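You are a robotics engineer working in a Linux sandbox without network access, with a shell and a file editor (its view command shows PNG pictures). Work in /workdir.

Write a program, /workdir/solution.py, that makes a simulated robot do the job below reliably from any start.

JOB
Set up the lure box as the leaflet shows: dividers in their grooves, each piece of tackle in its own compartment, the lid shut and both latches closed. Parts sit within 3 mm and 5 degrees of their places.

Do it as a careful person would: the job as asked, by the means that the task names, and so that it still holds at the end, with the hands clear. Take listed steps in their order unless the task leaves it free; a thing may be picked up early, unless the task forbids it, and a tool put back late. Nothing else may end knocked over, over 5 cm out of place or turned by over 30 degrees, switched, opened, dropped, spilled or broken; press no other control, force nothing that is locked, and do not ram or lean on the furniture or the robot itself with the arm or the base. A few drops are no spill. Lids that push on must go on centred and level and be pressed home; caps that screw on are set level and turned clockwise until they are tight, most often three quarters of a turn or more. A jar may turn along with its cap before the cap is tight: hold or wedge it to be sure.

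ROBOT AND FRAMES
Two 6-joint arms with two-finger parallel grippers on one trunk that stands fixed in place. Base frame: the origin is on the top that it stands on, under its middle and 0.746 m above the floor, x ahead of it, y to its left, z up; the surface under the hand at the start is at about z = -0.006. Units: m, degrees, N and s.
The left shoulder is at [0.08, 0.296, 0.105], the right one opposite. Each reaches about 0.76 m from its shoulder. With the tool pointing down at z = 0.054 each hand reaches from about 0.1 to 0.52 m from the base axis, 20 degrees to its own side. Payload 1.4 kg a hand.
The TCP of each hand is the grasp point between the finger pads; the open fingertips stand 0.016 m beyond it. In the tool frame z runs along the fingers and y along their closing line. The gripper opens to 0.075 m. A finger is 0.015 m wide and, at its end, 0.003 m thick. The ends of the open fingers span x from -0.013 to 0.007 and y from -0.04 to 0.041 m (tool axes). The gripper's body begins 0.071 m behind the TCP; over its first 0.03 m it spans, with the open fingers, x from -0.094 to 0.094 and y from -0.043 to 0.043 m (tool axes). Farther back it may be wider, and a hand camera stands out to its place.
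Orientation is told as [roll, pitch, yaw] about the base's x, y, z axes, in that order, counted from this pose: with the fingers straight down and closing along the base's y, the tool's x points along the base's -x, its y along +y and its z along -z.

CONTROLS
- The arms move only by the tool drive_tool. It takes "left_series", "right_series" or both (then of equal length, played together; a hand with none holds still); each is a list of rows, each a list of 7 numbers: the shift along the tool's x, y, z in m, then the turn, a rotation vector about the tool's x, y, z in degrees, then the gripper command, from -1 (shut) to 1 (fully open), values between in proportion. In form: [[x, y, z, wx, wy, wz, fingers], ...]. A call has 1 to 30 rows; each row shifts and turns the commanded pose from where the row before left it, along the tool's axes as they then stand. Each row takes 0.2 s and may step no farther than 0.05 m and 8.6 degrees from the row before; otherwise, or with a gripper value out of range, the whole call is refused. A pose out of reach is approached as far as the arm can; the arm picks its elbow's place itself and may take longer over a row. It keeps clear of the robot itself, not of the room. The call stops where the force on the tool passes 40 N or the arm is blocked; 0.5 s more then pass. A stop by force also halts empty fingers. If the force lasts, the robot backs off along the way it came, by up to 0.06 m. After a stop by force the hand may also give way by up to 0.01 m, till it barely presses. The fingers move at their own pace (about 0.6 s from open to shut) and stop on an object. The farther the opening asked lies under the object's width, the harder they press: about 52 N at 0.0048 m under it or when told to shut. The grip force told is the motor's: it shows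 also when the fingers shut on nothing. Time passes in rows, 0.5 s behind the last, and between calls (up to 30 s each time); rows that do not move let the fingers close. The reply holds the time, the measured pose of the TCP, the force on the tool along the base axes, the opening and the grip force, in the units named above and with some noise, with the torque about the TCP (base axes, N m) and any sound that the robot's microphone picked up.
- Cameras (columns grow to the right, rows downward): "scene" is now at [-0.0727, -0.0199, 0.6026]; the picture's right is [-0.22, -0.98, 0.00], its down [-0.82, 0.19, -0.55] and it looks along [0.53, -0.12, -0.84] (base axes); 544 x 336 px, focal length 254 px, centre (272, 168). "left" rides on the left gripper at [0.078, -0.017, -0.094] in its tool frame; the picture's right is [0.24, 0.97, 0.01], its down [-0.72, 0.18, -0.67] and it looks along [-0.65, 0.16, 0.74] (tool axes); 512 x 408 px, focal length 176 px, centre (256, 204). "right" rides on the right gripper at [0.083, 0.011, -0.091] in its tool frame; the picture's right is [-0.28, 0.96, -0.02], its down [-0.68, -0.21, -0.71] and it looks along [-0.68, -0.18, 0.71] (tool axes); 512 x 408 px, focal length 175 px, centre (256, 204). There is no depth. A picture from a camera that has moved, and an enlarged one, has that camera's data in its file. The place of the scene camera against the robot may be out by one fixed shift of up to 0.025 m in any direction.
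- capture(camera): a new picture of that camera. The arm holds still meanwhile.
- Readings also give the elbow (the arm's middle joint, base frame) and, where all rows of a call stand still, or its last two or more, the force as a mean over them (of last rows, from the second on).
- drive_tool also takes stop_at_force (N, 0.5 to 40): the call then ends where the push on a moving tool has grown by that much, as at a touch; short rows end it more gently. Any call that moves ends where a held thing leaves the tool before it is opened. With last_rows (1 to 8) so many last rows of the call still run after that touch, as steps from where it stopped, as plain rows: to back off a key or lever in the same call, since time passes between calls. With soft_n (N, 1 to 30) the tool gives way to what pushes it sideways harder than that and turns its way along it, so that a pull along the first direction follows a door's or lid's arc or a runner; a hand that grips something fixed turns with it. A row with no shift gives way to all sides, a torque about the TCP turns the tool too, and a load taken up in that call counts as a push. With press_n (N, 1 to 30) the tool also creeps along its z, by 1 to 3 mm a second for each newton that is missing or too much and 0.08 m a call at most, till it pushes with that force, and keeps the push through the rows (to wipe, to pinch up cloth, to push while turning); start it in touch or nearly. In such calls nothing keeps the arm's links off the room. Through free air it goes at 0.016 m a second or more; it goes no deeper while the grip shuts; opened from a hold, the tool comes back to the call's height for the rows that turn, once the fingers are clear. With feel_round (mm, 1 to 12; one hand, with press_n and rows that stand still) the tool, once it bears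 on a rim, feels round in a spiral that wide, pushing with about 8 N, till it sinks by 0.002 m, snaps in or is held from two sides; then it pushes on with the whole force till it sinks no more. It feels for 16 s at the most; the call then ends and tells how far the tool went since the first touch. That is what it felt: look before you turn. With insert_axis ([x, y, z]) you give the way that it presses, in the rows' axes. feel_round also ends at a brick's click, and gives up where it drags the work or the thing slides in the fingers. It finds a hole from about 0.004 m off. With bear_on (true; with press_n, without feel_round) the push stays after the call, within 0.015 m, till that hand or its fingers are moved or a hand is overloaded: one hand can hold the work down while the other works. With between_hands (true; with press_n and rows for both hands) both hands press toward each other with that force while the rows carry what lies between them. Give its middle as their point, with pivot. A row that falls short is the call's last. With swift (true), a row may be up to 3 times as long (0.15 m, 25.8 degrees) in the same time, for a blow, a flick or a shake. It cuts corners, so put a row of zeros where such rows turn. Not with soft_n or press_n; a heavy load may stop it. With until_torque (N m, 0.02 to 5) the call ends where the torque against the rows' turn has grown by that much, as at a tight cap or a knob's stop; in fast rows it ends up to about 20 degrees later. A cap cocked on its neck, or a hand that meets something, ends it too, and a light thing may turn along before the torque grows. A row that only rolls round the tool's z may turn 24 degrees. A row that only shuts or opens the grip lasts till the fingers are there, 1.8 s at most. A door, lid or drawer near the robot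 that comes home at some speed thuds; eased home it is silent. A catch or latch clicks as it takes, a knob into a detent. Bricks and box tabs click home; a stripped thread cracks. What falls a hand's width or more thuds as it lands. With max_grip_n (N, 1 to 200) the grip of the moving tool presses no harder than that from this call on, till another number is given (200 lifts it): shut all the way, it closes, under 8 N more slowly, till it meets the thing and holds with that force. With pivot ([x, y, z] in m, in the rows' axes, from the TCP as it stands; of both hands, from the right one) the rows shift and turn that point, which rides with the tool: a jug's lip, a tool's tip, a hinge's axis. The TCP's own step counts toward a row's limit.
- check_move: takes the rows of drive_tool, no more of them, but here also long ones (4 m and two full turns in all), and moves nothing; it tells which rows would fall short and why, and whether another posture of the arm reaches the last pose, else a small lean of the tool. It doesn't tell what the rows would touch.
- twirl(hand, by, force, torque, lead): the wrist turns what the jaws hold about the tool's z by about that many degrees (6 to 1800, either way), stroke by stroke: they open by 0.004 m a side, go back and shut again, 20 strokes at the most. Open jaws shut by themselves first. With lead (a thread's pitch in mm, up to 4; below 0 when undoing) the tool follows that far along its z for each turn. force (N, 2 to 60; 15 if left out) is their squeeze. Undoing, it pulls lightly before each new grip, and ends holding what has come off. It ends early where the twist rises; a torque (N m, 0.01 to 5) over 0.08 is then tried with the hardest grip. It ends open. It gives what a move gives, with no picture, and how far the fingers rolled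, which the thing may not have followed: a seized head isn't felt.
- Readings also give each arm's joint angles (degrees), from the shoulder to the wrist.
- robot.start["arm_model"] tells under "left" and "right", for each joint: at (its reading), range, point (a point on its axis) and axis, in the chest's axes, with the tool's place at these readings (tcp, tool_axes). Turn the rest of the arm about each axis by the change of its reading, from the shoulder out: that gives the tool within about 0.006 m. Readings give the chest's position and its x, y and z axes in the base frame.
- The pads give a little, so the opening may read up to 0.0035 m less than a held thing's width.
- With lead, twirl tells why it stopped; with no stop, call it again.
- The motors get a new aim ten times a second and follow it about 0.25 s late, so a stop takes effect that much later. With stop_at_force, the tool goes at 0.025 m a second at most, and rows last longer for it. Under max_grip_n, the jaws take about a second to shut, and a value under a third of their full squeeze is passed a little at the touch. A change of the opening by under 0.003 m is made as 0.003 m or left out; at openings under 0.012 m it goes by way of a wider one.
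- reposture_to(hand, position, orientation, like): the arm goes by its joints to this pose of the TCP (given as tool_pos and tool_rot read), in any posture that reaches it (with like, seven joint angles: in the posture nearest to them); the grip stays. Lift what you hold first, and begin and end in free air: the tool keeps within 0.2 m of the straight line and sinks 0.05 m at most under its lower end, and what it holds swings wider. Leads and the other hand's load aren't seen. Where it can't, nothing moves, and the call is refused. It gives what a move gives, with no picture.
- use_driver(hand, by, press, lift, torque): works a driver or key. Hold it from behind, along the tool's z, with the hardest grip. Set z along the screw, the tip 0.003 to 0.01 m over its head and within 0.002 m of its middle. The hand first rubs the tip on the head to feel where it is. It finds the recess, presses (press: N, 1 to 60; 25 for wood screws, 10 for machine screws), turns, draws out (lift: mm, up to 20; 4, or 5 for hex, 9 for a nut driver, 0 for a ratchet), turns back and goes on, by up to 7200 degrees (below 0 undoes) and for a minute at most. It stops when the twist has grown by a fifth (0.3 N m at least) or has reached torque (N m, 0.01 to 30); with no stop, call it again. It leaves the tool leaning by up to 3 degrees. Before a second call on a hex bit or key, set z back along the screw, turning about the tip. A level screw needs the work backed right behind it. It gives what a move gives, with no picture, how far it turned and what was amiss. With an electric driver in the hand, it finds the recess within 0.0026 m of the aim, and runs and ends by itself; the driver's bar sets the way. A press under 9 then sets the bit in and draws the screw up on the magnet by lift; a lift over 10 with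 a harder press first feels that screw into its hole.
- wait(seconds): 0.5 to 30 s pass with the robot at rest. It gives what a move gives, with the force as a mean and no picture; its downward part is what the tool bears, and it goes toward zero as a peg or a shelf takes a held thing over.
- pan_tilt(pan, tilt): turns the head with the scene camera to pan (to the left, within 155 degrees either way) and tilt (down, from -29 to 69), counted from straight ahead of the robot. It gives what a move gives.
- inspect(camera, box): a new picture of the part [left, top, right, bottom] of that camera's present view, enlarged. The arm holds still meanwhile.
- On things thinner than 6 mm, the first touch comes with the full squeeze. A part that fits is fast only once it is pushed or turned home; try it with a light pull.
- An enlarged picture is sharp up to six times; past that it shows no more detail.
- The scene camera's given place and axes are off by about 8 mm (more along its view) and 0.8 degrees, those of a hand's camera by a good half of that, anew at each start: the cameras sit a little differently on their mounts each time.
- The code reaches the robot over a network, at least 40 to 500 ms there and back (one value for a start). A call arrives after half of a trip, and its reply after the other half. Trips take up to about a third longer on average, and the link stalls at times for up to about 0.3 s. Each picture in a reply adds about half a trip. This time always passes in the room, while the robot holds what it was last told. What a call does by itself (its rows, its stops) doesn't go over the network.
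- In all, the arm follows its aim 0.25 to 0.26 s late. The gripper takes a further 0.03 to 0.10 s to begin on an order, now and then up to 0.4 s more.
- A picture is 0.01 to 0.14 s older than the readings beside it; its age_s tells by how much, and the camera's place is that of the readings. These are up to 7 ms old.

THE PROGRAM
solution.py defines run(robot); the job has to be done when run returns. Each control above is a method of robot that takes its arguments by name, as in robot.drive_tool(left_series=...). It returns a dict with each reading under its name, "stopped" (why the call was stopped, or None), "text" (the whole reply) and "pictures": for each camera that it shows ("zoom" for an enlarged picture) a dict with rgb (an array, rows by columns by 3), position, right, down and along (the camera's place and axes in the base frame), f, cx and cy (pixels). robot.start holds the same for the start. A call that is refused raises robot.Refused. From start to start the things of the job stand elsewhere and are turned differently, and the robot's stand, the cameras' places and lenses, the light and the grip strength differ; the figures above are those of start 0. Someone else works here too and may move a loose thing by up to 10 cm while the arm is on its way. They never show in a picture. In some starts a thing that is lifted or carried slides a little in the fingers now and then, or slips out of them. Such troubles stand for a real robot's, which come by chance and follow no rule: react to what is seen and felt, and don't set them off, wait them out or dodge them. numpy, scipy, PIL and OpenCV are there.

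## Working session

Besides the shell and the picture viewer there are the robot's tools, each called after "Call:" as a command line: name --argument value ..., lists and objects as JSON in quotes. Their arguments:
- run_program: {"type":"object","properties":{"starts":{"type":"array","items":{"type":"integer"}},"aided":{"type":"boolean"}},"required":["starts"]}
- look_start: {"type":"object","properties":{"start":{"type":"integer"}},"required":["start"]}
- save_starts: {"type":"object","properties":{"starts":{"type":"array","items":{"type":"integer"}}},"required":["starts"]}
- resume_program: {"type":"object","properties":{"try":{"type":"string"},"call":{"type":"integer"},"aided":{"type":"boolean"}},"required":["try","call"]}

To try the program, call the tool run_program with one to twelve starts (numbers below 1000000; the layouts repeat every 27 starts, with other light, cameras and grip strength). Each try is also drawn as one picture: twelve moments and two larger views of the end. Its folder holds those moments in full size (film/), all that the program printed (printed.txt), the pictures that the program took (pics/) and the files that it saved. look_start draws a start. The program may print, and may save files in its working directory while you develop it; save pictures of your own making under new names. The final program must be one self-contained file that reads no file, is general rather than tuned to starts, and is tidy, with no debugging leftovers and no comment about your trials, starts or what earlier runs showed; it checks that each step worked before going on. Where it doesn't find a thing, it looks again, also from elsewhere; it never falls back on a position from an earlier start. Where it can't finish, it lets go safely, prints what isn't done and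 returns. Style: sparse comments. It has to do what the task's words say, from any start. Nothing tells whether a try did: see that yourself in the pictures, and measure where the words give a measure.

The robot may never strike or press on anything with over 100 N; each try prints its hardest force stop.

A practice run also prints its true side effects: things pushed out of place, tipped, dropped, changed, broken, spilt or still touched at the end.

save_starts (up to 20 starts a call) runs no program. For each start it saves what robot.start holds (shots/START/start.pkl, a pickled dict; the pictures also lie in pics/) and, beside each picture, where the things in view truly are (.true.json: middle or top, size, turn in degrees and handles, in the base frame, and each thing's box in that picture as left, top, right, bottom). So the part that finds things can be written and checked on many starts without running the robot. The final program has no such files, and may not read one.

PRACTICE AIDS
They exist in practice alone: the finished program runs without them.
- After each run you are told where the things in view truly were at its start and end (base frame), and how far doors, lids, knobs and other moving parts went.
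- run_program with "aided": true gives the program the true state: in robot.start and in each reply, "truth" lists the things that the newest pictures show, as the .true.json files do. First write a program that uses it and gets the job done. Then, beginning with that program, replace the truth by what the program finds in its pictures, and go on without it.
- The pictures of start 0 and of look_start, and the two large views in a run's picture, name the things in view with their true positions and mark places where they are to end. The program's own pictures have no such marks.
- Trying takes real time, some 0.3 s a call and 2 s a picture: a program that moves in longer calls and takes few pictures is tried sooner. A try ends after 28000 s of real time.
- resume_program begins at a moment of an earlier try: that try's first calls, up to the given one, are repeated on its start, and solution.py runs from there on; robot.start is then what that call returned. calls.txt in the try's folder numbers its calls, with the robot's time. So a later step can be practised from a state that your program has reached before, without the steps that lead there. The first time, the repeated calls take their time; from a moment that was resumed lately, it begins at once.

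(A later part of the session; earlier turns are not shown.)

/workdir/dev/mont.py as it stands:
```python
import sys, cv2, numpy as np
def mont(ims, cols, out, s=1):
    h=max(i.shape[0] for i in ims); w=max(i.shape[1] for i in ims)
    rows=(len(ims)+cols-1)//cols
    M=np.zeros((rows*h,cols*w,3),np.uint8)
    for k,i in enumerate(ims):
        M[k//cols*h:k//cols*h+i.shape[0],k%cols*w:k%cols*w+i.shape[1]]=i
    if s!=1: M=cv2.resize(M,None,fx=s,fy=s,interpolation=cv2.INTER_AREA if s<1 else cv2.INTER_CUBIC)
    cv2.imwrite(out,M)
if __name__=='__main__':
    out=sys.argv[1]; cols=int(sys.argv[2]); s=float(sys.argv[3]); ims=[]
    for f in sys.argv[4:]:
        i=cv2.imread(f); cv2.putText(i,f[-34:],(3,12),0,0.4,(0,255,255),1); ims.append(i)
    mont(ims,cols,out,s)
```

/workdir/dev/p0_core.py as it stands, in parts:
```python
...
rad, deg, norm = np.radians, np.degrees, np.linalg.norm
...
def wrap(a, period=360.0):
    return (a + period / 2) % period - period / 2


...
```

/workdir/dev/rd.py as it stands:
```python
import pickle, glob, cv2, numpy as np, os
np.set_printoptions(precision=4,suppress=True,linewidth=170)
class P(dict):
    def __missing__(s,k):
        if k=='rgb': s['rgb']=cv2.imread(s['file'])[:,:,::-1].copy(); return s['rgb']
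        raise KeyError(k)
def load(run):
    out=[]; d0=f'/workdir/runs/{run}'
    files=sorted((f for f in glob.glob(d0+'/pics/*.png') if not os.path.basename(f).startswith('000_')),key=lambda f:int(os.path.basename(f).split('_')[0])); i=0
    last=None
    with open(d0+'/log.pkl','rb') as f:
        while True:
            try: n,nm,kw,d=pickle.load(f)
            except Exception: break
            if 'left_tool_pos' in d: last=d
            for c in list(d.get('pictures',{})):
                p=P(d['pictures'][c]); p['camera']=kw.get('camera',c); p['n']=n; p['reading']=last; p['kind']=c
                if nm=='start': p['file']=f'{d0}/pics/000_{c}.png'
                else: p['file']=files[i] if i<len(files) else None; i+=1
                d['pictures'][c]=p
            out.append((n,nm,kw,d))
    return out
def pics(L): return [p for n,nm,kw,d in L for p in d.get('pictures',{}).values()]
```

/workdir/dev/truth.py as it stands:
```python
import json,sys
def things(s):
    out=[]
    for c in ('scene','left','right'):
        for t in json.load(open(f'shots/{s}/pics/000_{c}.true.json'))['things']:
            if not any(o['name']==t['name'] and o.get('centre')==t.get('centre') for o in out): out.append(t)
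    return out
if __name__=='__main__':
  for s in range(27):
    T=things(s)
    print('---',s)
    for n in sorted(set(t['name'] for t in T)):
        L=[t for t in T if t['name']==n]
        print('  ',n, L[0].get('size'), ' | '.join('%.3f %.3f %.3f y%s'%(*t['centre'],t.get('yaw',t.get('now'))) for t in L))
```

Call:
save_starts --starts '[2780,2781,2782,2783,2784,2785,2786,2787,2788,2789,2790,2791,2792,2793,2794,2795,2796,2797,2798,2799]'

```text
shots/2780: start.pkl, pics/000_scene.true.json, pics/000_right.true.json, pics/000_left.true.json
shots/2781: start.pkl, pics/000_scene.true.json, pics/000_right.true.json, pics/000_left.true.json
shots/2782: start.pkl, pics/000_scene.true.json, pics/000_right.true.json, pics/000_left.true.json
shots/2783: start.pkl, pics/000_scene.true.json, pics/000_right.true.json, pics/000_left.true.json
shots/2784: start.pkl, pics/000_scene.true.json, pics/000_right.true.json, pics/000_left.true.json
shots/2785: start.pkl, pics/000_scene.true.json, pics/000_right.true.json, pics/000_left.true.json
shots/2786: start.pkl, pics/000_scene.true.json, pics/000_right.true.json, pics/000_left.true.json
shots/2787: start.pkl, pics/000_scene.true.json, pics/000_right.true.json, pics/000_left.true.json
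shots/2788: start.pkl, pics/000_scene.true.json, pics/000_right.true.json, pics/000_left.true.json
shots/2789: start.pkl, pics/000_scene.true.json, pics/000_right.true.json, pics/000_left.true.json
shots/2790: start.pkl, pics/000_scene.true.json, pics/000_right.true.json, pics/000_left.true.json
shots/2791: start.pkl, pics/000_scene.true.json, pics/000_right.true.json, pics/000_left.true.json
shots/2792: start.pkl, pics/000_scene.true.json, pics/000_right.true.json, pics/000_left.true.json
shots/2793: start.pkl, pics/000_scene.true.json, pics/000_right.true.json, pics/000_left.true.json
shots/2794: start.pkl, pics/000_scene.true.json, pics/000_right.true.json, pics/000_left.true.json
shots/2795: start.pkl, pics/000_scene.true.json, pics/000_right.true.json, pics/000_left.true.json
shots/2796: start.pkl, pics/000_scene.true.json, pics/000_right.true.json, pics/000_left.true.json
shots/2797: start.pkl, pics/000_scene.true.json, pics/000_right.true.json, pics/000_left.true.json
shots/2798: start.pkl, pics/000_scene.true.json, pics/000_right.true.json, pics/000_left.true.json
shots/2799: start.pkl, pics/000_scene.true.json, pics/000_right.true.json, pics/000_left.true.json
```

Call:
save_starts --starts '[2800,2801,2802,2803,2804,2805,2806,2807,445,437]'

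```text
shots/2800: start.pkl, pics/000_scene.true.json, pics/000_right.true.json, pics/000_left.true.json
shots/2801: start.pkl, pics/000_scene.true.json, pics/000_right.true.json, pics/000_left.true.json
shots/2802: start.pkl, pics/000_scene.true.json, pics/000_right.true.json, pics/000_left.true.json
shots/2803: start.pkl, pics/000_scene.true.json, pics/000_right.true.json, pics/000_left.true.json
shots/2804: start.pkl, pics/000_scene.true.json, pics/000_right.true.json, pics/000_left.true.json
shots/2805: start.pkl, pics/000_scene.true.json, pics/000_right.true.json, pics/000_left.true.json
shots/2806: start.pkl, pics/000_scene.true.json, pics/000_right.true.json, pics/000_left.true.json
shots/2807: start.pkl, pics/000_scene.true.json, pics/000_right.true.json, pics/000_left.true.json
shots/445: start.pkl, pics/000_scene.true.json, pics/000_right.true.json, pics/000_left.true.json
shots/437: start.pkl, pics/000_scene.true.json, pics/000_right.true.json, pics/000_left.true.json
```

```bash
cd /workdir && cat > dev/cs.py <<'E'
from lib import *
import os
S=sorted(int(s) for s in os.listdir('/workdir/shots'))
G={}
for s in S:
    T=truth.things(s); t=[t for t in T if t['name']=='lure box']
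    if not t: print('nobox',s,s%27); continue
    k=np.r_[t[0]['centre'][:2],t[0]['yaw']]
    for g in G.setdefault(s%27,[]):
        if norm(g[0][:2]-k[:2])<.03 and abs(wrap(g[0][2]-k[2],360))<8: g[1].append(s); break
    else: G[s%27].append((k,[s]))
for l in sorted(G):
    print(l,' | '.join('%.2f %.2f %d: %s'%(*k,len(v) if len(v)>3 else v) for k,v in G[l]))
E
python3 dev/cs.py
```

```text
0 0.36 -0.04 4: 9
1 0.25 -0.14 -126: 4 | 0.31 -0.56 -171: 5
2 0.32 -0.14 -44: 7
3 0.28 -0.23 -51: 7
4 0.39 0.04 -28: 7
5 0.28 0.11 99: 8
6 0.35 -0.11 -54: 7
7 0.35 -0.06 -42: 7
8 0.34 -0.08 50: 7
9 0.31 -0.10 -50: 7
10 0.33 -0.06 -45: 6 | 0.41 -0.12 -45: [118, 145]
11 0.44 -0.20 -4: 6 | 0.44 -0.12 41: [146]
12 0.28 0.02 -15: 7
13 0.28 -0.58 -93: 6 | 0.31 -0.28 -93: [121, 2740]
14 0.36 -0.13 -49: 4 | 0.29 0.02 -4: [122, 2741]
15 0.33 -0.12 -38: 6
16 0.31 -0.12 -63: 6
17 0.33 -0.07 -80: [17, 2744, 2771] | 0.43 -0.15 -35: [125, 2717, 2798]
18 0.32 -0.12 -31: 6
19 0.40 -0.10 -41: 6
20 0.41 -0.15 -32: 6
21 0.29 -0.15 -54: 6
22 0.26 -0.28 -178: 6
23 0.37 -0.23 -53: 5 | 0.31 0.01 -8: [2804]
24 0.26 -0.10 -34: 6
25 0.23 -0.07 -59: 6
26 0.34 -0.16 -60: 6
```

```bash
cd /workdir && ls runs | awk -F_start '{print $2%27": "$0}' | sort -n | awk '{a[$1]=a[$1]" "$2} END{for(k in a) print k a[k]}' | sort -n | sed 's/_start/_/g' | cut -c1-200; head -n 75 runs/049_start445/out.txt | cut -c1-200
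```

```text
0: 004_0 006_0 007_0 008_0 010_0 011_0 012_0 015_0 015_108 016_0 017_0 018_0 019_0 020_0 021_108 023_108 028_108 029_108 034_216 038_216 039_216 046_432
1: 002_1 026_109 033_217 038_217
2: 029_110 034_218 038_218 046_434 047_434 048_434
3: 005_3 011_3 030_111 031_111 033_219 034_219 038_219 039_219 040_219 040_300 046_435
4: 005_4 029_112 032_112 034_220 046_436 048_436
5: 021_113 022_113 023_113 031_113 033_221 038_221 039_221 040_302 041_302 042_302 049_437
6: 021_114 022_114 023_114 024_114 025_114 027_114 029_114 030_114 031_114 034_222 040_303 049_438
7: 005_7 029_115 034_223 038_223 040_304 041_304 049_439
8: 029_116 033_224 034_224 049_440
9: 029_117 034_225 038_225 040_306 049_441
10: 029_118 035_226 040_307 041_307 042_307 049_442
11: 005_11 021_119 022_119 023_119 024_119 028_119 035_227 041_416 049_443
12: 035_228 038_228 041_417 049_444
13: 030_121 031_121 035_229 038_229 041_418 049_445
14: 035_230 041_419
15: 035_231 039_231 041_420 042_420 043_420 044_420
16: 035_232 036_232 037_232 041_421 042_421
17: 011_17 035_233 042_422
18: 005_18 035_234 042_423 043_423 044_423 045_423
19: 037_235 042_424 043_424 044_424
20: 037_236 042_425 045_425
21: 005_21 011_21 037_237 042_426 043_426 044_426 045_426
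22: 033_238 037_238 039_238 046_427 047_427 048_427
23: 039_266 040_266 046_428 047_428 048_428
24: 005_24 037_240 046_429
25: 005_25 033_241 037_241 039_241 040_241 046_430
26: 037_242 039_242 046_431 047_431
0 0 == raise the arms
2 9 == find the box and the parts
4 11 rough box 0.762
6 13 rough box 0.662
25 33 go right [-85.   7. 109.  78. -18.   3.] 2 None
28 41 go right [  7. -15. 133.  48.  51. -97.] 2 None
32 50 go right [-51. -45. 125.  63.   2. 106.] 2 None
35 54 go right [-30.   6.  89.  59.  29. 103.] 2 None
38 59 go right [-122.  -25.  129.   57.  -39.  106.] 2 None
41 67 go right [-87. -36. 125.  57. -34. -76.] 2 None
44 70 go right [-37. -22. 115.  63.  11. -64.] 2 None
47 74 go right [ -5.  10. 103.  71.  50. -82.] 2 None
49 74 cal [0.5   0.569 0.612 0.569 0.561 0.5   0.548 0.63 ]
49 74 found orange crankbait [ 0.304 -0.39  -0.003] -166.751 1.000 0.374
49 74 found swivel tub [ 0.168 -0.376 -0.003] 0.000 0.665 0.732
49 74 found white crankbait [ 0.221 -0.249 -0.003] 116.818 0.958 0.370
49 74 rack [-0.142 -0.494 -0.003] 101.509 0.007 True 0.211 20
53 82 found leader spool [ 0.223 -0.797 -0.003] 0.000 0.901 0.600
53 82 found split shot tub [ 0.326 -0.798 -0.003] 0.000 0.937 0.667
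53 82 found yellow bobber [ 0.16  -0.733 -0.003] 0.000 0.516 0.768
53 82 found blue crankbait [ 0.1   -0.48  -0.003] 40.478 0.992 0.464
53 82 rack [ 0.452 -0.86  -0.003] -43.538 0.166 True -0.000 15
54 95 go right [-125.    0.   65.   75.    0.    0.] 2 None
60 96 rack [ 0.099 -0.76  -0.003] -166.851 0.087 True 0.192 19
66 106 rack [ 0.343 -0.058 -0.003] -152.963 0.066 True 0.144 25
72 115 rack [-0.136 -0.462 -0.003] 103.154 0.010 True 0.302 23
73 126 go right [-35.  -4. 105.  46.   5. -60.] 2 None
78 126 found red bobber [ 0.405 -0.738 -0.003] 0.000 0.979 0.383
78 126 rack [ 0.451 -0.745 -0.003] 144.859 0.208 True 0.387 10
79 138 go right [ 34.  29.  87.  73.  50. -95.] 14 None
84 138 rack [ 0.446 -0.76  -0.003] -100.997 0.010 True 0.438 24
87 162 go right [-103.   -1.  120.   80.   -9.   40.] 31 None
92 162 rack [ 0.035 -0.687 -0.003] -63.920 0.125 True 0.033 20
93 174 go right [-65.  26.  55.  60. -19. -85.] 2 None
98 174 rack [ 0.509 -0.88  -0.003] 5.121 0.083 True 0.097 22
99 187 go right [-51.   9.  97.  40. -15. 102.] 2 None
104 187 rack [ 0.478 -0.924 -0.003] -131.800 0.048 True 0.035 24
105 199 go right [-47.   8.  96.  51.  12.  -9.] 2 None
110 199 rack [ 0.46  -0.951 -0.003] -46.613 0.217 True 0.034 20
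111 209 go right [-93. -19. 123.  82.  28. -58.] 2 None
116 209 rack [-0.215 -0.664 -0.003] -69.099 0.106 True 0.202 15
119 230 go right [ 141.  -38.  142.   54.   19. -100.] 44 None
124 230 rack [-0.269 -0.128 -0.003] -134.395 0.140 True -0.046 35
126 240 == fit divider 1
130 241 rack [ 0.355 -0.438 -0.003] 141.127 0.081 True 0.033 14
133 266 go right [-125.    0.   65.   75.    0.    0.] 36 None
139 267 rack [-0.179 -0.541 -0.003] 83.953 0.154 True 0.026 11
145 274 rack [ 0.3   -0.036 -0.003] -107.276 0.059 True 0.204 21
151 282 rack [-0.134 -0.44  -0.003] -76.711 0.042 True 0.294 24
152 294 go right [-35.  -4. 105.  46.   5. -60.] 2 None
157 294 rack [ 0.452 -0.755 -0.003] -32.116 0.204 True -0.000 10
158 306 go right [ 34.  29.  87.  73.  50. -95.] 14 None
163 306 rack [ 0.448 -0.731 -0.003] -15.813 0.055 True 0.220 10
166 332 go right [-103.   -1.  120.   80.   -9.   40.] 36 None
171 332 rack [ 0.065 -0.686 -0.003] 97.649 0.111 True -0.018 19
172 344 go right [-65.  26.  55.  60. -19. -85.] 2 None
177 344 rack [ 0.466 -0.875 -0.003] -4.418 0.191 True -0.067 21
178 358 go right [-51.   9.  97.  40. -15. 102.] 2 None
183 358 rack [ 0.498 -0.884 -0.003] -124.059 0.012 True 0.281 22
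184 369 go right [-47.   8.  96.  51.  12.  -9.] 2 None
189 369 rack [ 0.463 -0.948 -0.003] -46.823 0.215 True 0.090 21
190 379 go right [-93. -19. 123.  82.  28. -58.] 2 None
195 379 rack [-0.21  -0.695 -0.003] -82.255 0.175 True 0.068 16
198 400 go right [ 141.  -38.  142.   54.   19. -100.] 44 None
203 400 rack [-0.174 -0.071 -0.003] -5.324 0.135 True -0.000 35
205 411 TROUBLE the dividers are not to be seen
209 412 rack [ 0.352 -0.437 -0.003] -38.343 0.099 True -0.006 15
212 436 go right [-125.    0.   65.   75.    0.    0.] 36 None
218 438 rack [ 0.1   -0.759 -0.003] 13.978 0.081 True 0.168 20
224 446 rack [ 0.361 -0.046 -0.003] -154.670 0.031 True 0.222 25
230 455 rack [-0.144 -0.42  -0.003] -77.255 0.039 True 0.177 23
231 467 go right [-35.  -4. 105.  46.   5. -60.] 2 None
236 467 rack [ 0.488 -0.775 -0.003] -35.162 0.088 True 0.740 10
237 478 go right [ 34.  29.  87.  73.  50. -95.] 14 None
242 478 rack [ 0.459 -0.777 -0.003] 113.477 0.082 True 0.458 14
```

```bash
cd /workdir && cat dev/p6_scene.py
```

```text
# ---------------------------------------------------------------- the things of the job

GROOVES = [(k * PITCH, -ROW) for k in (-2, -1, 0, 1)] + [(k * PITCH, ROW) for k in (-1, 1)]
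SLOT_SHAPE = Shape(corners(block(pose([0, 0, RACK[2]]), [-0.0022, -RACK[1], -0.0001], [0.0022, RACK[1], 0])))
RACK_PARTS = [(Shape(corners(block(pose(), RACK * [-1, -1, 0], RACK)), 'wood'), pose())] + [(SLOT_SHAPE, pose([x, 0, 0])) for x in SLOTS]


def lid_frame(B, angle):
    return B @ pose([0, 0.087, BOX[2]], rx(-angle))


def lid_block(B, angle):
    return block(lid_frame(B, angle), [-BOX[0], -LID, -0.001], [BOX[0], 0, 0.005])


def tab_block(B, angle):
    return block(lid_frame(B, angle), [-0.03, -0.184, -0.001], [0.03, 0, 0.005])


def latch_frame(B, x, angle):
    return B @ pose([x, -0.088, 0.022], rx(angle))


def rack_mask(view, T, stretch=1.0):
    return view.paint(np.zeros_like(view.hidden), corners(block(T, RACK * [-stretch, -1, 0], RACK * [stretch, 1, 1])))


def disc(radius, bottom, top, tint=None, n=40, at=pose(), side=(UP, -2)):
    return Shape(apply(at, np.vstack([ring(radius, bottom, n), ring(radius, top, n)])), tint, side)


class Part:
    """A thing to grip. It is at T on the table, at seat in the box or at slot in the rack; place is the seat it is to have.

    It is gripped at the height grip with the force squeeze; where it is alike, it may be let go in any of its yaws.
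    An outline counts as its own from the quality fair on, and beyond doubt from good on.
    """

    T, seat, slot, place, done, looks = None, None, None, None, False, 0
    squeeze, slack, leans, shifts, alike, fair, good, failed = 15, 0.014, (0,), (0,), True, 0.25, 0.35, ()


class Divider(Part):
    name, width, slack, grip, squeeze, yaws = 'divider', 0.003, 0.02, 0.028, 200, (90, 270)
    points = np.vstack([lattice([-0.0015, 0.0015], [-0.0395, 0.0395], [0.004, 0.035]),
                        lattice([-0.0006, 0.0006], [-0.0375, 0.0375], [0, 0.039])])
    shapes, racked_shape = [Shape(points, 'light')], Shape(points)
    balls = np.c_[lattice([0], np.linspace(-0.036, 0.036, 7), [0.003, 0.02, 0.036]), np.full(21, 0.003)]

    def __init__(self, x):
        self.slot, self.measured = pose([x, 0, SLOT_FLOOR]), False

    def solid(self, T):
        return block(T, DIVIDER * [-1, -1, 0], DIVIDER)


class Round(Part):
    yaws, turns, anchor = range(0, 360, 15), 1, (0, 0)

    def __init__(self, name, colour, x, radius, level):
        self.name, self.mark, self.level, self.place = name, colour, level, pose([x, -ROW, FLOOR])
        self.balls = np.vstack([np.c_[ring(self.width / 2 - 0.008, z, 8), np.full(8, 0.008)] for z in (0.008, self.height - 0.008)])
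        self.score = round_score(colour, radius, level)

    def solid(self, T):
        return drum(T, self.width / 2, 0, self.height)


class Bobber(Round):
    width, height, grip, leans, rests = 0.031, 0.034, 0.0145, (0, -20, 20), (42, 74, 107)

    def __init__(self, colour, x):
        super().__init__(colour + ' bobber', colour, x, 0.015, 0.015)
        rings = [ring(0.0154 * np.cos(a), self.grip + 0.0154 * np.sin(a), 32) for a in rad(np.arange(-64, 90, 12))]
        self.ball, self.button = Shape(np.vstack(rings)), disc(0.003, 0.0296, 0.0341, n=42)
        self.shapes = [Shape(np.vstack(rings[4:]), colour), self.ball, Shape(self.button.points[::3])]

    def off_colour(self, view, T, screens):
        """The share of what shows of it at T that is white where it should be coloured, or the other way round."""
        N, centre, eye = unit(np.random.default_rng(0).normal(size=(4000, 3))), apply(T, self.grip * UP), view.T[:3, 3]
        P, facing = centre + 0.0154 * N, N @ unit(eye - centre)
        weight = facing * (facing > 0.3) * ~behind(P, eye, screens) * view.shows(view.project(P))
        white, coloured = (gather([view], name, P[None])[0] for name in ('pale', self.mark))
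        return weight @ np.where(N @ T[:3, 2] > -0.28, white, coloured) / (weight.sum() + 10)


class Tub(Round):
    width, height, grip = 0.032, 0.028, 0.021

    def __init__(self, name, colour, x):
        super().__init__(name + ' tub', colour, x, 0.016, 0.025)
        self.shapes = [disc(0.016, 0.0205, 0.0277, colour)]


class Spool(Round):
    width, height, grip = 0.056, 0.018, 0.011

    def __init__(self, x):
        super().__init__('leader spool', 'pink', x, 0.0215, 0.018)
        self.shapes = [disc(0.0215, 0.0179, 0.018, 'pink'), disc(0.028, 0.016, 0.018)]


class Bait(Part):
    width, height, grip, level, yaws, turns, alike = 0.019, 0.018, 0.009, 0.01, (0, 180), 16, False
    leans, shifts, rests, fair, good = (0, -15, 15, -23, 23), (0, -0.014, 0.014), (-48, -98, -155, 128, 90), 0.17, 0.3
    profile = np.array([[-30.7, -29.5, -25, -19.5, -14.4, -5, 5, 15, 25.4, 31.6, 33],
                        [0.9, 3.8, 5.9, 7.9, 8.9, 9.7, 9.2, 7.8, 5.2, 2.5, 1.4],
                        [2.4, 6.9, 9, 9, 9, 9, 9, 9, 9, 7.1, 3.4]]).T / 1000
    points = np.vstack([np.c_[np.full(20, x), ring(1, 0, 20)[:, :2] * radii + [0, 0.009]] for x, *radii in profile])
    lip = Shape(apply(pose([-0.0265, -0.0055, 0.009], rz(220)),
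                      np.vstack([lattice([x], [-0.0006, 0.0006], [-z, z]) for x, z in ((0, 0.0054), (0.0123, 0.0083))])), None, ([0, -1, 0], -0.6))
    eyes = [disc(radius, 0, 0.0001, tint, n, pose([-0.0226, 0.0028, 0.009 + 0.008 * s], rx(-23 * s) @ ry(-10 * s)), ([0, 0.47, 0.88 * s], 0.25))
            for radius, tint, n in ((0.0015, 'dark', 16), (0.0028, None, 12)) for s in (1, -1)]
    eyelets = [disc(0.0021, 0.009, 0.0091, None, 10, pose([x, y, 0]), ([0, np.sign(y), 0], -0.5))
               for x, y in ((-0.0335, 0), (0.0354, 0), (-0.0029, -0.0113))]
    balls = beads([-0.028, 0, 0.009, 0.009], [0.026, 0, 0.009, 0.009], 5)

    def __init__(self, colour, x):
        self.name, self.place, self.score = colour + ' crankbait', pose([x + 0.0022, ROW + 0.0005, FLOOR]), bait_score(colour)
        if colour == 'white':
            self.mark, self.anchor, body = 'red', (-0.024, 0), [Shape(self.points), Shape(self.points[:100], 'warm')]
        else:
            self.mark, self.anchor, body = colour, (0, 0), [Shape(self.points, 'cool' if colour == 'blue' else 'warm')]
        self.shapes = body + [self.lip] + self.eyes + self.eyelets

    def solid(self, T):
        return block(T, [-0.037, -0.013, 0], [0.035, 0.01, self.height], 0.008)


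class Handle(Part):
    """A place where the box or the rack is gripped to slide it."""

    yaws, squeeze, alike = (0, 180), 200, False

    def __init__(self, name, width, grip, seat=None, slot=None):
        self.name, self.width, self.grip, self.seat, self.slot = name, width, grip, seat, slot


def fence(*points):
    """Balls along the lines through these points."""
    return np.vstack([beads([*a, 0.003], [*b, 0.003], int(norm(np.subtract(a, b)) / 0.015) + 2) for a, b in zip(points, points[1:])])


HANDLES = {'rack': [Handle('rack', 2 * RACK[1], 0.01, slot=pose([x, 0, 0])) for x in (0, -0.034, 0.034, -0.068, 0.068, -0.09, 0.09)],
           'box': [Handle('box', WALL, 0.041, seat=pose([x, y, 0], rz(a)))
                   for x, y, a in [(x, 0, 0) for x in (-0.022, 0.022, -0.066, 0.066, -0.11, 0.11)] +
                   [(x, y, 90) for x in (-0.1335, 0.1335) for y in (-0.03, 0.03)]]}
OUTLINES = {'rack': fence(*[(0.1 * i, 0.045 * j, 0.01) for i, j in ((1, 1), (1, -1), (-1, -1), (-1, 1), (1, 1))]),
            'box': np.vstack([fence((0, -0.085, 0.02), (0.057, -0.115, 0.02), (0.093, -0.115, 0.02), (0.133, -0.085, 0.02),
                                    (0.133, 0.087, 0.02), (0, 0.087, 0.02)) * [side, 1, 1, 1] for side in (1, -1)] +
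                             [fence((0.133, 0.09, 0.045), (0.133, 0.2, 0.177), (-0.133, 0.2, 0.177), (-0.133, 0.09, 0.045))])}


def tackle_list():
    """The tackle in the leaflet's order."""
    return [Bobber('red', -0.1105), Tub('split shot', 'blue', -0.066), Bobber('yellow', -0.022), Tub('swivel', 'purple', 0.022),
            Spool(0.0885), Bait('orange', -2 * PITCH), Bait('blue', 0), Bait('white', 2 * PITCH)]


class Scene:
    """Where everything is."""
    avoided = []  #D

    def __init__(self, rig):
        self.rig, self.tackle, self.dividers = rig, tackle_list(), [Divider(x) for x in SLOTS]
        self.lid, self.latches, self.rack, self.furniture = LID_OPEN, {x: LATCH_OPEN for x in LATCHES}, None, []
        self.supposed_box, self.avoided = None, []

    @property
    def B(self):
        return self.rig.known.box() if self.supposed_box is None else self.supposed_box

    @property
    def z(self):
        return self.B[2, 3]

    @property
    def bands(self):
        return box_bands if self.lid else shut_box_bands

    @property
    def racked(self):
        return [d for d in self.dividers if d.slot is not None]

    def where(self, thing):
        if thing.slot is not None:
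            return None if self.rack is None else self.rack @ thing.slot
        return thing.T if thing.seat is None else self.B @ thing.seat

    def pose_of(self, body):
        return self.B if body == 'box' else self.rack

    def supposing(self, body, T):
        """The scene as it would be with the 'box' or the 'rack' at T."""
        scene = copy.copy(self)
        scene.supposed_box, scene.rack = (T, self.rack) if body == 'box' else (self.supposed_box, T)
        return scene

    def blocks(self, skip=()):
        B, (x, y, z) = self.B, BOX
        out = self.furniture + [block(B, [-x, c - WALL / 2, 0], [x, c + WALL / 2, z]) for c in (WALL / 2 - y, 0, y - WALL / 2)]
        out += [block(B, [c - WALL / 2, -y, 0], [c + WALL / 2, y, z]) for c in (WALL / 2 - x, x - WALL / 2)]
        if 'ribs' not in skip:
            out += [block(B, [k * PITCH - 0.0036, a, 0], [k * PITCH + 0.0036, b, 0.043]) for k in range(-2, 3)
                    for a, b in ((-y, -0.079), (-0.0045, 0.0045), (0.079, y))]
        if 'lid' not in skip:
            out += [lid_block(B, self.lid), tab_block(B, self.lid)]
        out += [block(latch_frame(B, c, angle), [-0.018, -0.008, -0.003], [0.018, 0.007, 0.031])
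                for c, angle in self.latches.items() if c not in skip]
        if self.rack is not None and 'rack' not in skip:
            out.append(block(self.rack, RACK * [-1, -1, 0], RACK))
        return out + [t.solid(self.where(t)) for t in self.dividers + self.tackle if t not in skip and self.where(t) is not None]

    def space(self, arm, width, load=None, skip=(), dip=0.0, planning=False):
        """The arm's free space. For planning, the other arm counts as parked."""
        others = [around(part) for part in arm.other.parts(arm.other.parked if planning else None)]
        return Space(arm, self.blocks(skip) + others, self.z, width, load, dip)

    def open_to(self, P, margin=0.0, also=()):
        return Solids(self.furniture + FRAME + list(also)).distances(P).min(0) > margin

    def in_box(self, T):
        return (np.abs(inv(self.B) @ T)[:2, 3] < BOX[:2]).all()

    def on_rack(self, T, margin=0.0):
        return self.rack is not None and (np.abs(inv(self.rack) @ T)[:2, 3] < RACK[:2] + margin).all()

    def mask(self, view, also=()):
        """The view with the box, the furniture and these solids hidden."""
        latches = [block(latch_frame(self.B, x, a), [-0.02, -0.009, -0.004], [0.02, 0.008, 0.033]) for x, a in self.latches.items()]
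        view.veil = lid_block(self.B, self.lid)
        return view.without(self.furniture + latches + [block(self.B, BOX * [-1, -1, 0], BOX)] + list(also))

    def screens(self, views, T, skip):
        """The solids that may stand between the cameras and a thing at T."""
        blocks = self.blocks(['lid', 'ribs', *skip]) + FRAME
        sight = np.vstack([np.linspace(T[:3, 3], view.T[:3, 3], 20) for view in views])
        return list(itertools.compress(blocks, Solids(blocks).distances(sight).min(1) < 0.06))

    def find_box(self, views, centre, reach):
        """The box's rough pose. A short search also allows for the tackle in it and for a shut lid."""
        look, least = ('green', 0.75) if reach > 0.3 else ('dusky', 0.5)
        starts = seeds(views, look, self.z + 0.025, lambda P: norm(P - centre, axis=1) < reach, 150)
        T, score = spot(views, box_score(look), starts, self.z, 16, 0.13, spread=0.02)
        log('rough box', score)
        return T if score > least else None

    def find_furniture(self, views):
        def near(P):
            return norm(P - self.B[:3, 3], axis=1) < 0.75

        self.furniture = []
        wall, score = spot(views, wall_score, seeds(views, 'olive', self.z, near, 200), self.z, 24, 0.5, spread=0.03)
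        if score > 0.1 and (apply(inv(wall), [self.B[:3, 3], *ARM_BASE.values()])[:, 1] < -0.05).all():
            self.furniture.append(block(wall, [-2, 0, 0], [2, 1, 2]))
        starts = seeds(views, 'busy', self.z + 0.044, lambda P: near(P) & self.open_to(P), 900)
        leaflet, score = spot(views, leaflet_score, starts, self.z, 18, 0.2, (-0.106, 0.026), 0.015)
        if score > 0.55:
            wide, high = LEAFLET_SIZE
            self.furniture += [block(leaflet @ LEAFLET, [-wide - 0.005, -0.003, 0], [wide + 0.005, 0.01, high + 0.005]),
                               block(leaflet, [-wide, 0.09, 0], [wide, 0.2, 0.15])]
        return score > 0.55

    def find_rack(self, views, centre, reach):
        """Looks for the block with the dividers. Returns whether it was found."""
        views = [self.mask(view) for view in views]
        starts = seeds(views, 'slats', self.z + 0.03, lambda P: norm(P - centre, axis=1) < reach, 600)
        T, _ = spot(views, rack_score, starts, self.z, 12, 0.1, spread=0.015)
        if T is None:
            return False
        starts = apply(T, lattice(np.linspace(-0.03, 0.03, 21), [-0.01, 0, 0.01], [0]))
        T, _ = spot(views, slots_score, starts, self.z, 60, 0.08, spread=0.003)
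        if self.rack is not None and T[:3, 0] @ self.rack[:3, 0] < 0:
            T = T @ pose(R=rz(180))
        return self.sight_rack(views, T) and self.sight_rack(views, self.rack)

    def wood_overlap(self, view, T):
        """How well the wood in the view agrees with the block at T."""
        seen, wood = (rack_mask(view, T, 1.7) > 0) & (view.hidden == 0), layer(view, 'wood')
        bare = rack_mask(view, T) > view.without([d.solid(T @ d.slot) for d in self.racked]).hidden
        return (bare * wood)[seen].sum() / (np.maximum(bare, wood)[seen].sum() + 1)

    def sight_rack(self, views, guess=None):
        """Measures the block, and how the dividers stand in its slots. It is easily taken to be some slots off."""
        def wood_on(T):
            return layer(views[0], 'wood')[rack_mask(views[0], T) > views[0].hidden].sum() + 20

        fits, start = [], self.rack if guess is None else guess
        starts = [start @ pose([x, 0, 0]) for x in np.r_[-0.004, 0.004, np.linspace(-0.136, 0.136, 33)]]
        most = max(map(wood_on, starts))
        for T in starts[:2] + [T for T in starts[2:] if wood_on(T) > 0.7 * most]:
            T, quality = match(views, RACK_PARTS, T, [0.004, 0.006, 0, 0, 0, 0.03], [d.solid(T @ d.slot) for d in self.racked])
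            if not any(self.in_box(pose(p)) for p in corners(block(T, 0.005 - RACK, RACK - 0.005))):
                anew = guess is not None or abs((inv(start) @ T)[0, 3]) > 0.016
                fits.append((min(quality, 0.65) + 0.5 * (self.wood_overlap(views[0], T) + wood_on(T) / most) - 0.05 * anew, quality, T, anew))
        _, quality, T, anew = max(fits, key=lambda fit: fit[0], default=(0, 0, start, False))
        log('rack', T[:3, 3], yaw_of(T), quality, anew, 2 * (_ - quality + 0.05 * anew) - 1, len(fits))
        if quality < 0.27 + 0.03 * anew:
            return False
        self.rack = T
        if anew:
            for d, seen in zip(self.racked, sorted((Divider(x) for x in SLOTS), key=lambda d: -self.sight_slot(d, views))):
                d.slot, d.measured = seen.slot, seen.measured
        else:
            for d in self.racked:
                self.sight_slot(d, views)
        return True

    def sight_slot(self, d, views):
        before, pivot = self.where(d), 0.006 * UP
        slant = max(abs(unit(apply(inv(before), view.T[:3, 3]))[0]) for view in views)
        if d.measured and not 0.15 < slant < 0.6:
            return 1.0
        screens = self.screens(views, before, [other for other in self.racked if abs(other.slot[0, 3] - d.slot[0, 3]) < 0.01])
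        starts = itertools.product([0] if d.measured else [0, -0.016, 0.016], [-4, 4])
        T, quality = best_fit(match(views, [(d.racked_shape, pose())], before @ pose(pivot + [0, y, 0], ry(lean)) @ pose(-pivot),
                                    [0.0005, 0.006, 0.0005, 0, 0.05, 0.006], screens, pivot) for y, lean in starts)
        if quality > d.fair:
            d.slot, d.measured = d.slot @ pose([0, (inv(before) @ T)[1, 3], 0]), slant > 0.15
        return quality

    def find_tackle(self, thing, views, centre, reach, least=0.0):
        """Looks for one piece of tackle on the table. Returns whether it was found."""
        others = [t.solid(t.T) for t in self.tackle if t is not thing and t.T is not None]
        views = [self.mask(view, others) for view in views]
        starts = seeds(views, thing.mark, self.z + thing.level, lambda P: norm(P - centre, axis=1) < reach)
        fits = [(None, 0.0)]
        while len(fits) < 4 and fits[-1][1] < thing.good:
            T, score = spot(views, thing.score, starts, self.z, thing.turns, 0.03, thing.anchor, 0.004)
            if score < (0.15 if isinstance(thing, Bobber) and views[0].camera != 'scene' else 0.5):
                break
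            starts = starts[norm(starts - apply(T, [*thing.anchor, thing.level]), axis=1) > 0.015]
            ray = gap(shifted(T, thing.level * UP), views[0].T)[:3]
            raised = shifted(T, ray * RACK[2] / ray[2])
            fits.append(self.fit_lying(thing, views, raised if self.on_rack(raised) and self.on_rack(T, 0.4 * thing.width) else T))
            log('found', thing.name, fits[-1][0][:3, 3], yaw_of(fits[-1][0]), score, fits[-1][1])
        T, quality = best_fit(fits)
        if quality < max(least, thing.fair):
            return False
        thing.T = T
        return True

    def find_in_box(self, thing, view):
        """The likeliest pose of a piece of tackle in the box."""
        others = [t.solid(self.where(t)) for t in self.tackle if t is not thing and t.seat is not None]
        starts = seeds([view.without(others)], thing.mark, self.z + FLOOR + thing.level,
                       lambda P: (np.abs(apply(inv(self.B), P)) < BOX - 0.008).all(1), 12)
        guesses = [pose(p, self.B[:3, :3] @ rz(yaw)) @ pose(-np.r_[thing.anchor, 0])
                   for p in starts for yaw in range(0, 360, 360 if thing.alike else 30)]
        return best_fit(self.fit_lying(thing, [view], T) for T in [self.B @ thing.place] + guesses)[0]

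    def fit_lying(self, thing, views, T):
        """Fits a piece of tackle that lies near T, either way round. A bobber or a bait may be seen to have rolled."""
        middle, sigma = thing.grip * UP, [0.003, 0.0035, 0.0002, 0, 0, 0.1 * (not thing.alike)]
        ground = FLOOR if self.in_box(T) else RACK[2] * self.on_rack(T)
        level = pose([*apply(T, middle)[:2], self.z + ground], rz(yaw_of(self.B if T[2, 2] < 0.9999 and thing.alike else T)))
        fits = [self.outline(thing, views, level @ pose(R=rz(turn)), sigma) for turn in (0, 180)[:2 - thing.alike]]
        if isinstance(thing, Bobber) and norm(gap(T, views[0].T)[:3]) < 0.36:
            return self.fit_tipped(thing, views, fits[0][0], T[:3, :3]) or fits[0]
        if isinstance(thing, Bait) and best_fit(fits)[1] < 0.31:
            return self.fit_rolled(thing, views, level, best_fit(fits)[1]) or best_fit(fits)
        return best_fit(fits)

    def fit_rolled(self, bait, views, T, flat_quality):
        """Fits a bait near T that has rolled off its flank, else returns None.

        On the table it is told as lying flat; in the box, as rolled by what a hand can undo in one go.
        """
        middle = bait.grip * UP
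        S, quality = best_fit(self.outline(bait, views, T @ pose(middle, rz(turn) @ rx(roll)) @ pose(-middle), [0.003, 0.002, 0.002, 0, 0.05, 0.05])
                              for turn in (0, 180) for roll in bait.rests)
        log('keeled', quality, flat_quality, deg(np.arctan2(S[2, 1], S[2, 2])))
        if quality < max(0.33, flat_quality + 0.12):
            return None
        centre = views[0].on_level(views[0].project(apply(S, middle)), T[2, 3] + bait.grip)
        return pose(centre, rz(yaw_of(S)) @ rx(-36 * self.in_box(T))) @ pose(-middle), quality

    def fit_tipped(self, bobber, views, T, before):
        """Fits a bobber near T that does not stand upright, else returns None. A glint on it may look like its button.

        One that lies on its side is told as tipped only by what a hand can undo in one go.
        """
        screens, middle, stood = self.screens(views, T, [bobber]), bobber.grip * UP, before[2, 2] > 0.92
        ray = unit(apply(T, middle) - views[0].T[:3, 3])

        def off_colour(S):
            return bobber.off_colour(views[0], S, screens + [lid_block(self.B, self.lid + a) for a in (-3, 3)])

        def signs(S):
            button = match(views, [(bobber.button, pose())], S, [0.0003, 0.0003, 0, 0, 0, 0], screens)[1]
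            return 0.3 * (button or -0.3) - 2 * off_colour(S)

        def fit(R, doubt, odds):
            S, quality = self.outline(bobber, views, pose(centre, R) @ pose(-middle), [0.001] * 3 + [doubt, doubt, 0])
            return S, quality, quality + signs(S) + odds - 0.15 * (S[:3, 2] @ ray < -0.93 and S[2, 2] < 0.92)

        if stood and signs(T) > 0.06:
            return None
        centre = apply(best_fit(match(views, [(bobber.ball, pose())], shifted(T, d), [0.002] * 3 + [0] * 3, screens)
                                for d in [-0.01 * ray, 0 * ray, 0.01 * ray, *ring(0.009, 0, 7)])[0], middle)
        turns = sorted((rz(a) @ ry(tip) @ rz(-a) for tip in bobber.rests for a in range(0, 360, 20)),
                       key=lambda R: off_colour(pose(centre, R) @ pose(-middle)))
        fits = [fit(R, 0.1, 0) for R in turns[:16]] + [fit(before, 0.05, 0.1)]
        upright = fit(np.eye(3), 0.015, 0.15 * stood)
        T, quality, rating = max([upright] + [found for found in fits if found[0][2, 2] < 0.87], key=lambda found: found[2])
        log('rolled', quality, max([f[2] for f in fits if f[0][2, 2] < 0.87] + [-1]) - upright[2], signs(T), deg(np.arccos(T[2, 2])))
        if T is upright[0] or quality < bobber.good:
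            return None
        excess = max(np.arccos(T[2, 2]) - rad(75), 0)
        return pose(apply(T, middle), rot(excess * unit(np.cross(T[:3, 2], UP))) @ T[:3, :3]) @ pose(-middle), quality

    def fit_held(self, thing, views, T, pads):
        """Fits a thing that is held near T. It may have slid or turned between the pads."""
        spin, turn = pose(), np.array([0, 0, 0, 0, 0.05, 0])
        if isinstance(thing, Divider):
            sigma, turn = [0.0006, 0.004, 0.002, 0.03, 0.012, 0.01], np.roll(turn, -1)
        elif isinstance(thing, Bait):
            sigma = [0.002, 0.002, 0.0015, 0, 0.05, 0.05]
        else:
            sigma, spin = [0.0025, 0.0015, 0.0018, 0, 0, 0], pose(R=rz(yaw_of(inv(T) @ pads)))

        def fit(slip, doubt, odds):
            S, quality = self.outline(thing, views, pads @ slip @ inv(pads) @ T @ spin, doubt)
            return quality - odds - 18 * norm(apply(S, thing.grip * UP) - apply(T, thing.grip * UP)), S @ inv(spin), quality

        plain, others = fit(pose(), sigma, 0), []
        if plain[2] < 0.46:
            others += [fit(pose(p), sigma, 0.02) for p in lattice(np.linspace(-0.012, 0.012, 5), [0], [-0.007, 0, 0.007])]
        if plain[2] < 0.4 and not isinstance(thing, Bobber):
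            others += [fit(pose(R=ry(a)), sigma + turn, 0.05 + abs(a) / 1000) for a in (-36, -24, -12, 12, 24, 36)]
        return max([plain] + [other for other in others if other[2] > 0.22 + thing.good / 2], key=lambda found: found[0])[1:]

    def fit_depth(self, thing, view, T, quality):
        """At a flat angle, a thing's size tells its distance better than the table's height does."""
        ray = unit(apply(T, thing.grip * UP) - view.T[:3, 3])
        fits = [self.outline(thing, [view], shifted(T, s * ray), [0.003, 0.003, 0.002, 0, 0, 0])
                for s in np.linspace(-0.024, 0.024, 7) if ray[2] > -0.63 and thing.alike]
        return best_fit([(T, quality + 0.05)] + fits)[0]

    def outline(self, thing, views, T, sigma):
        return match(views, [(shape, pose()) for shape in thing.shapes], T, sigma, self.screens(views, T, [thing]), thing.grip * UP)

    def refresh(self, view, but=None):
        """Notes the tackle that has been moved, as far as this view tells."""
        for thing in self.tackle:
            if thing is not but and thing.T is not None:
                before, middle = thing.T, apply(thing.T, thing.grip * UP)
                score = thing.score(lambda name, points, unseen=0.0: gather([view], name, apply(before, points)[None], unseen))
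                if score[0] < 0.4 and self.find_tackle(thing, [view], middle, 0.13):
                    whole = view.inside(view.project(corners(thing.solid(thing.T)))).all()
                    if not whole or norm(apply(thing.T, thing.grip * UP) - middle) < 0.015:
                        thing.T = before

    def free_spots(self, view, reserved=()):
        """Bare places on the table, each with its distance to the nearest thing."""
        P = lattice(np.arange(0.1, 0.6, 0.02), np.arange(-0.7, 0.4, 0.02), [self.z])
        patch = np.vstack([ring(0.02, 0, 6), ring(0.04, 0), ring(0.055, 0, 24)])
        bare = gather([self.mask(view)], 'plain', P[:, None] + patch).min(1) > 0.3
        box = block(self.B, BOX * [-1, -1, 0], BOX + [0, 0.11, 0])
        room = Solids(self.blocks() + FRAME + self.avoided + [box, *reserved]).distances(P).min(0)
        return P[bare & (room > 0.05)], room[bare & (room > 0.05)]

    def sight_latch(self, x, view):
        """Measures a latch's angle by its orange outline."""
        orange, scores = (layer(view, 'orange') - 0.4) * (view.hidden == 0), []
        for angle in range(int(LATCH_OPEN) + 1):
            mask, T = np.zeros_like(view.hidden), latch_frame(self.B, x, angle)
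            for lo, hi in (([-0.018, -0.0035, 0.002], [0.018, -0.0005, 0.03]), ([-0.018, -0.009, 0.0275], [0.018, 0.0065, 0.031])):
                view.paint(mask, corners(block(T, lo, hi)))
            scores.append(orange[mask > 0].sum() / (np.count_nonzero(mask) + 50))
        log('latch', x, np.argmax(scores), max(scores))
        if max(scores) > 0.1:
            self.latches[x] = float(np.argmax(scores))
        return max(scores) > 0.1
```

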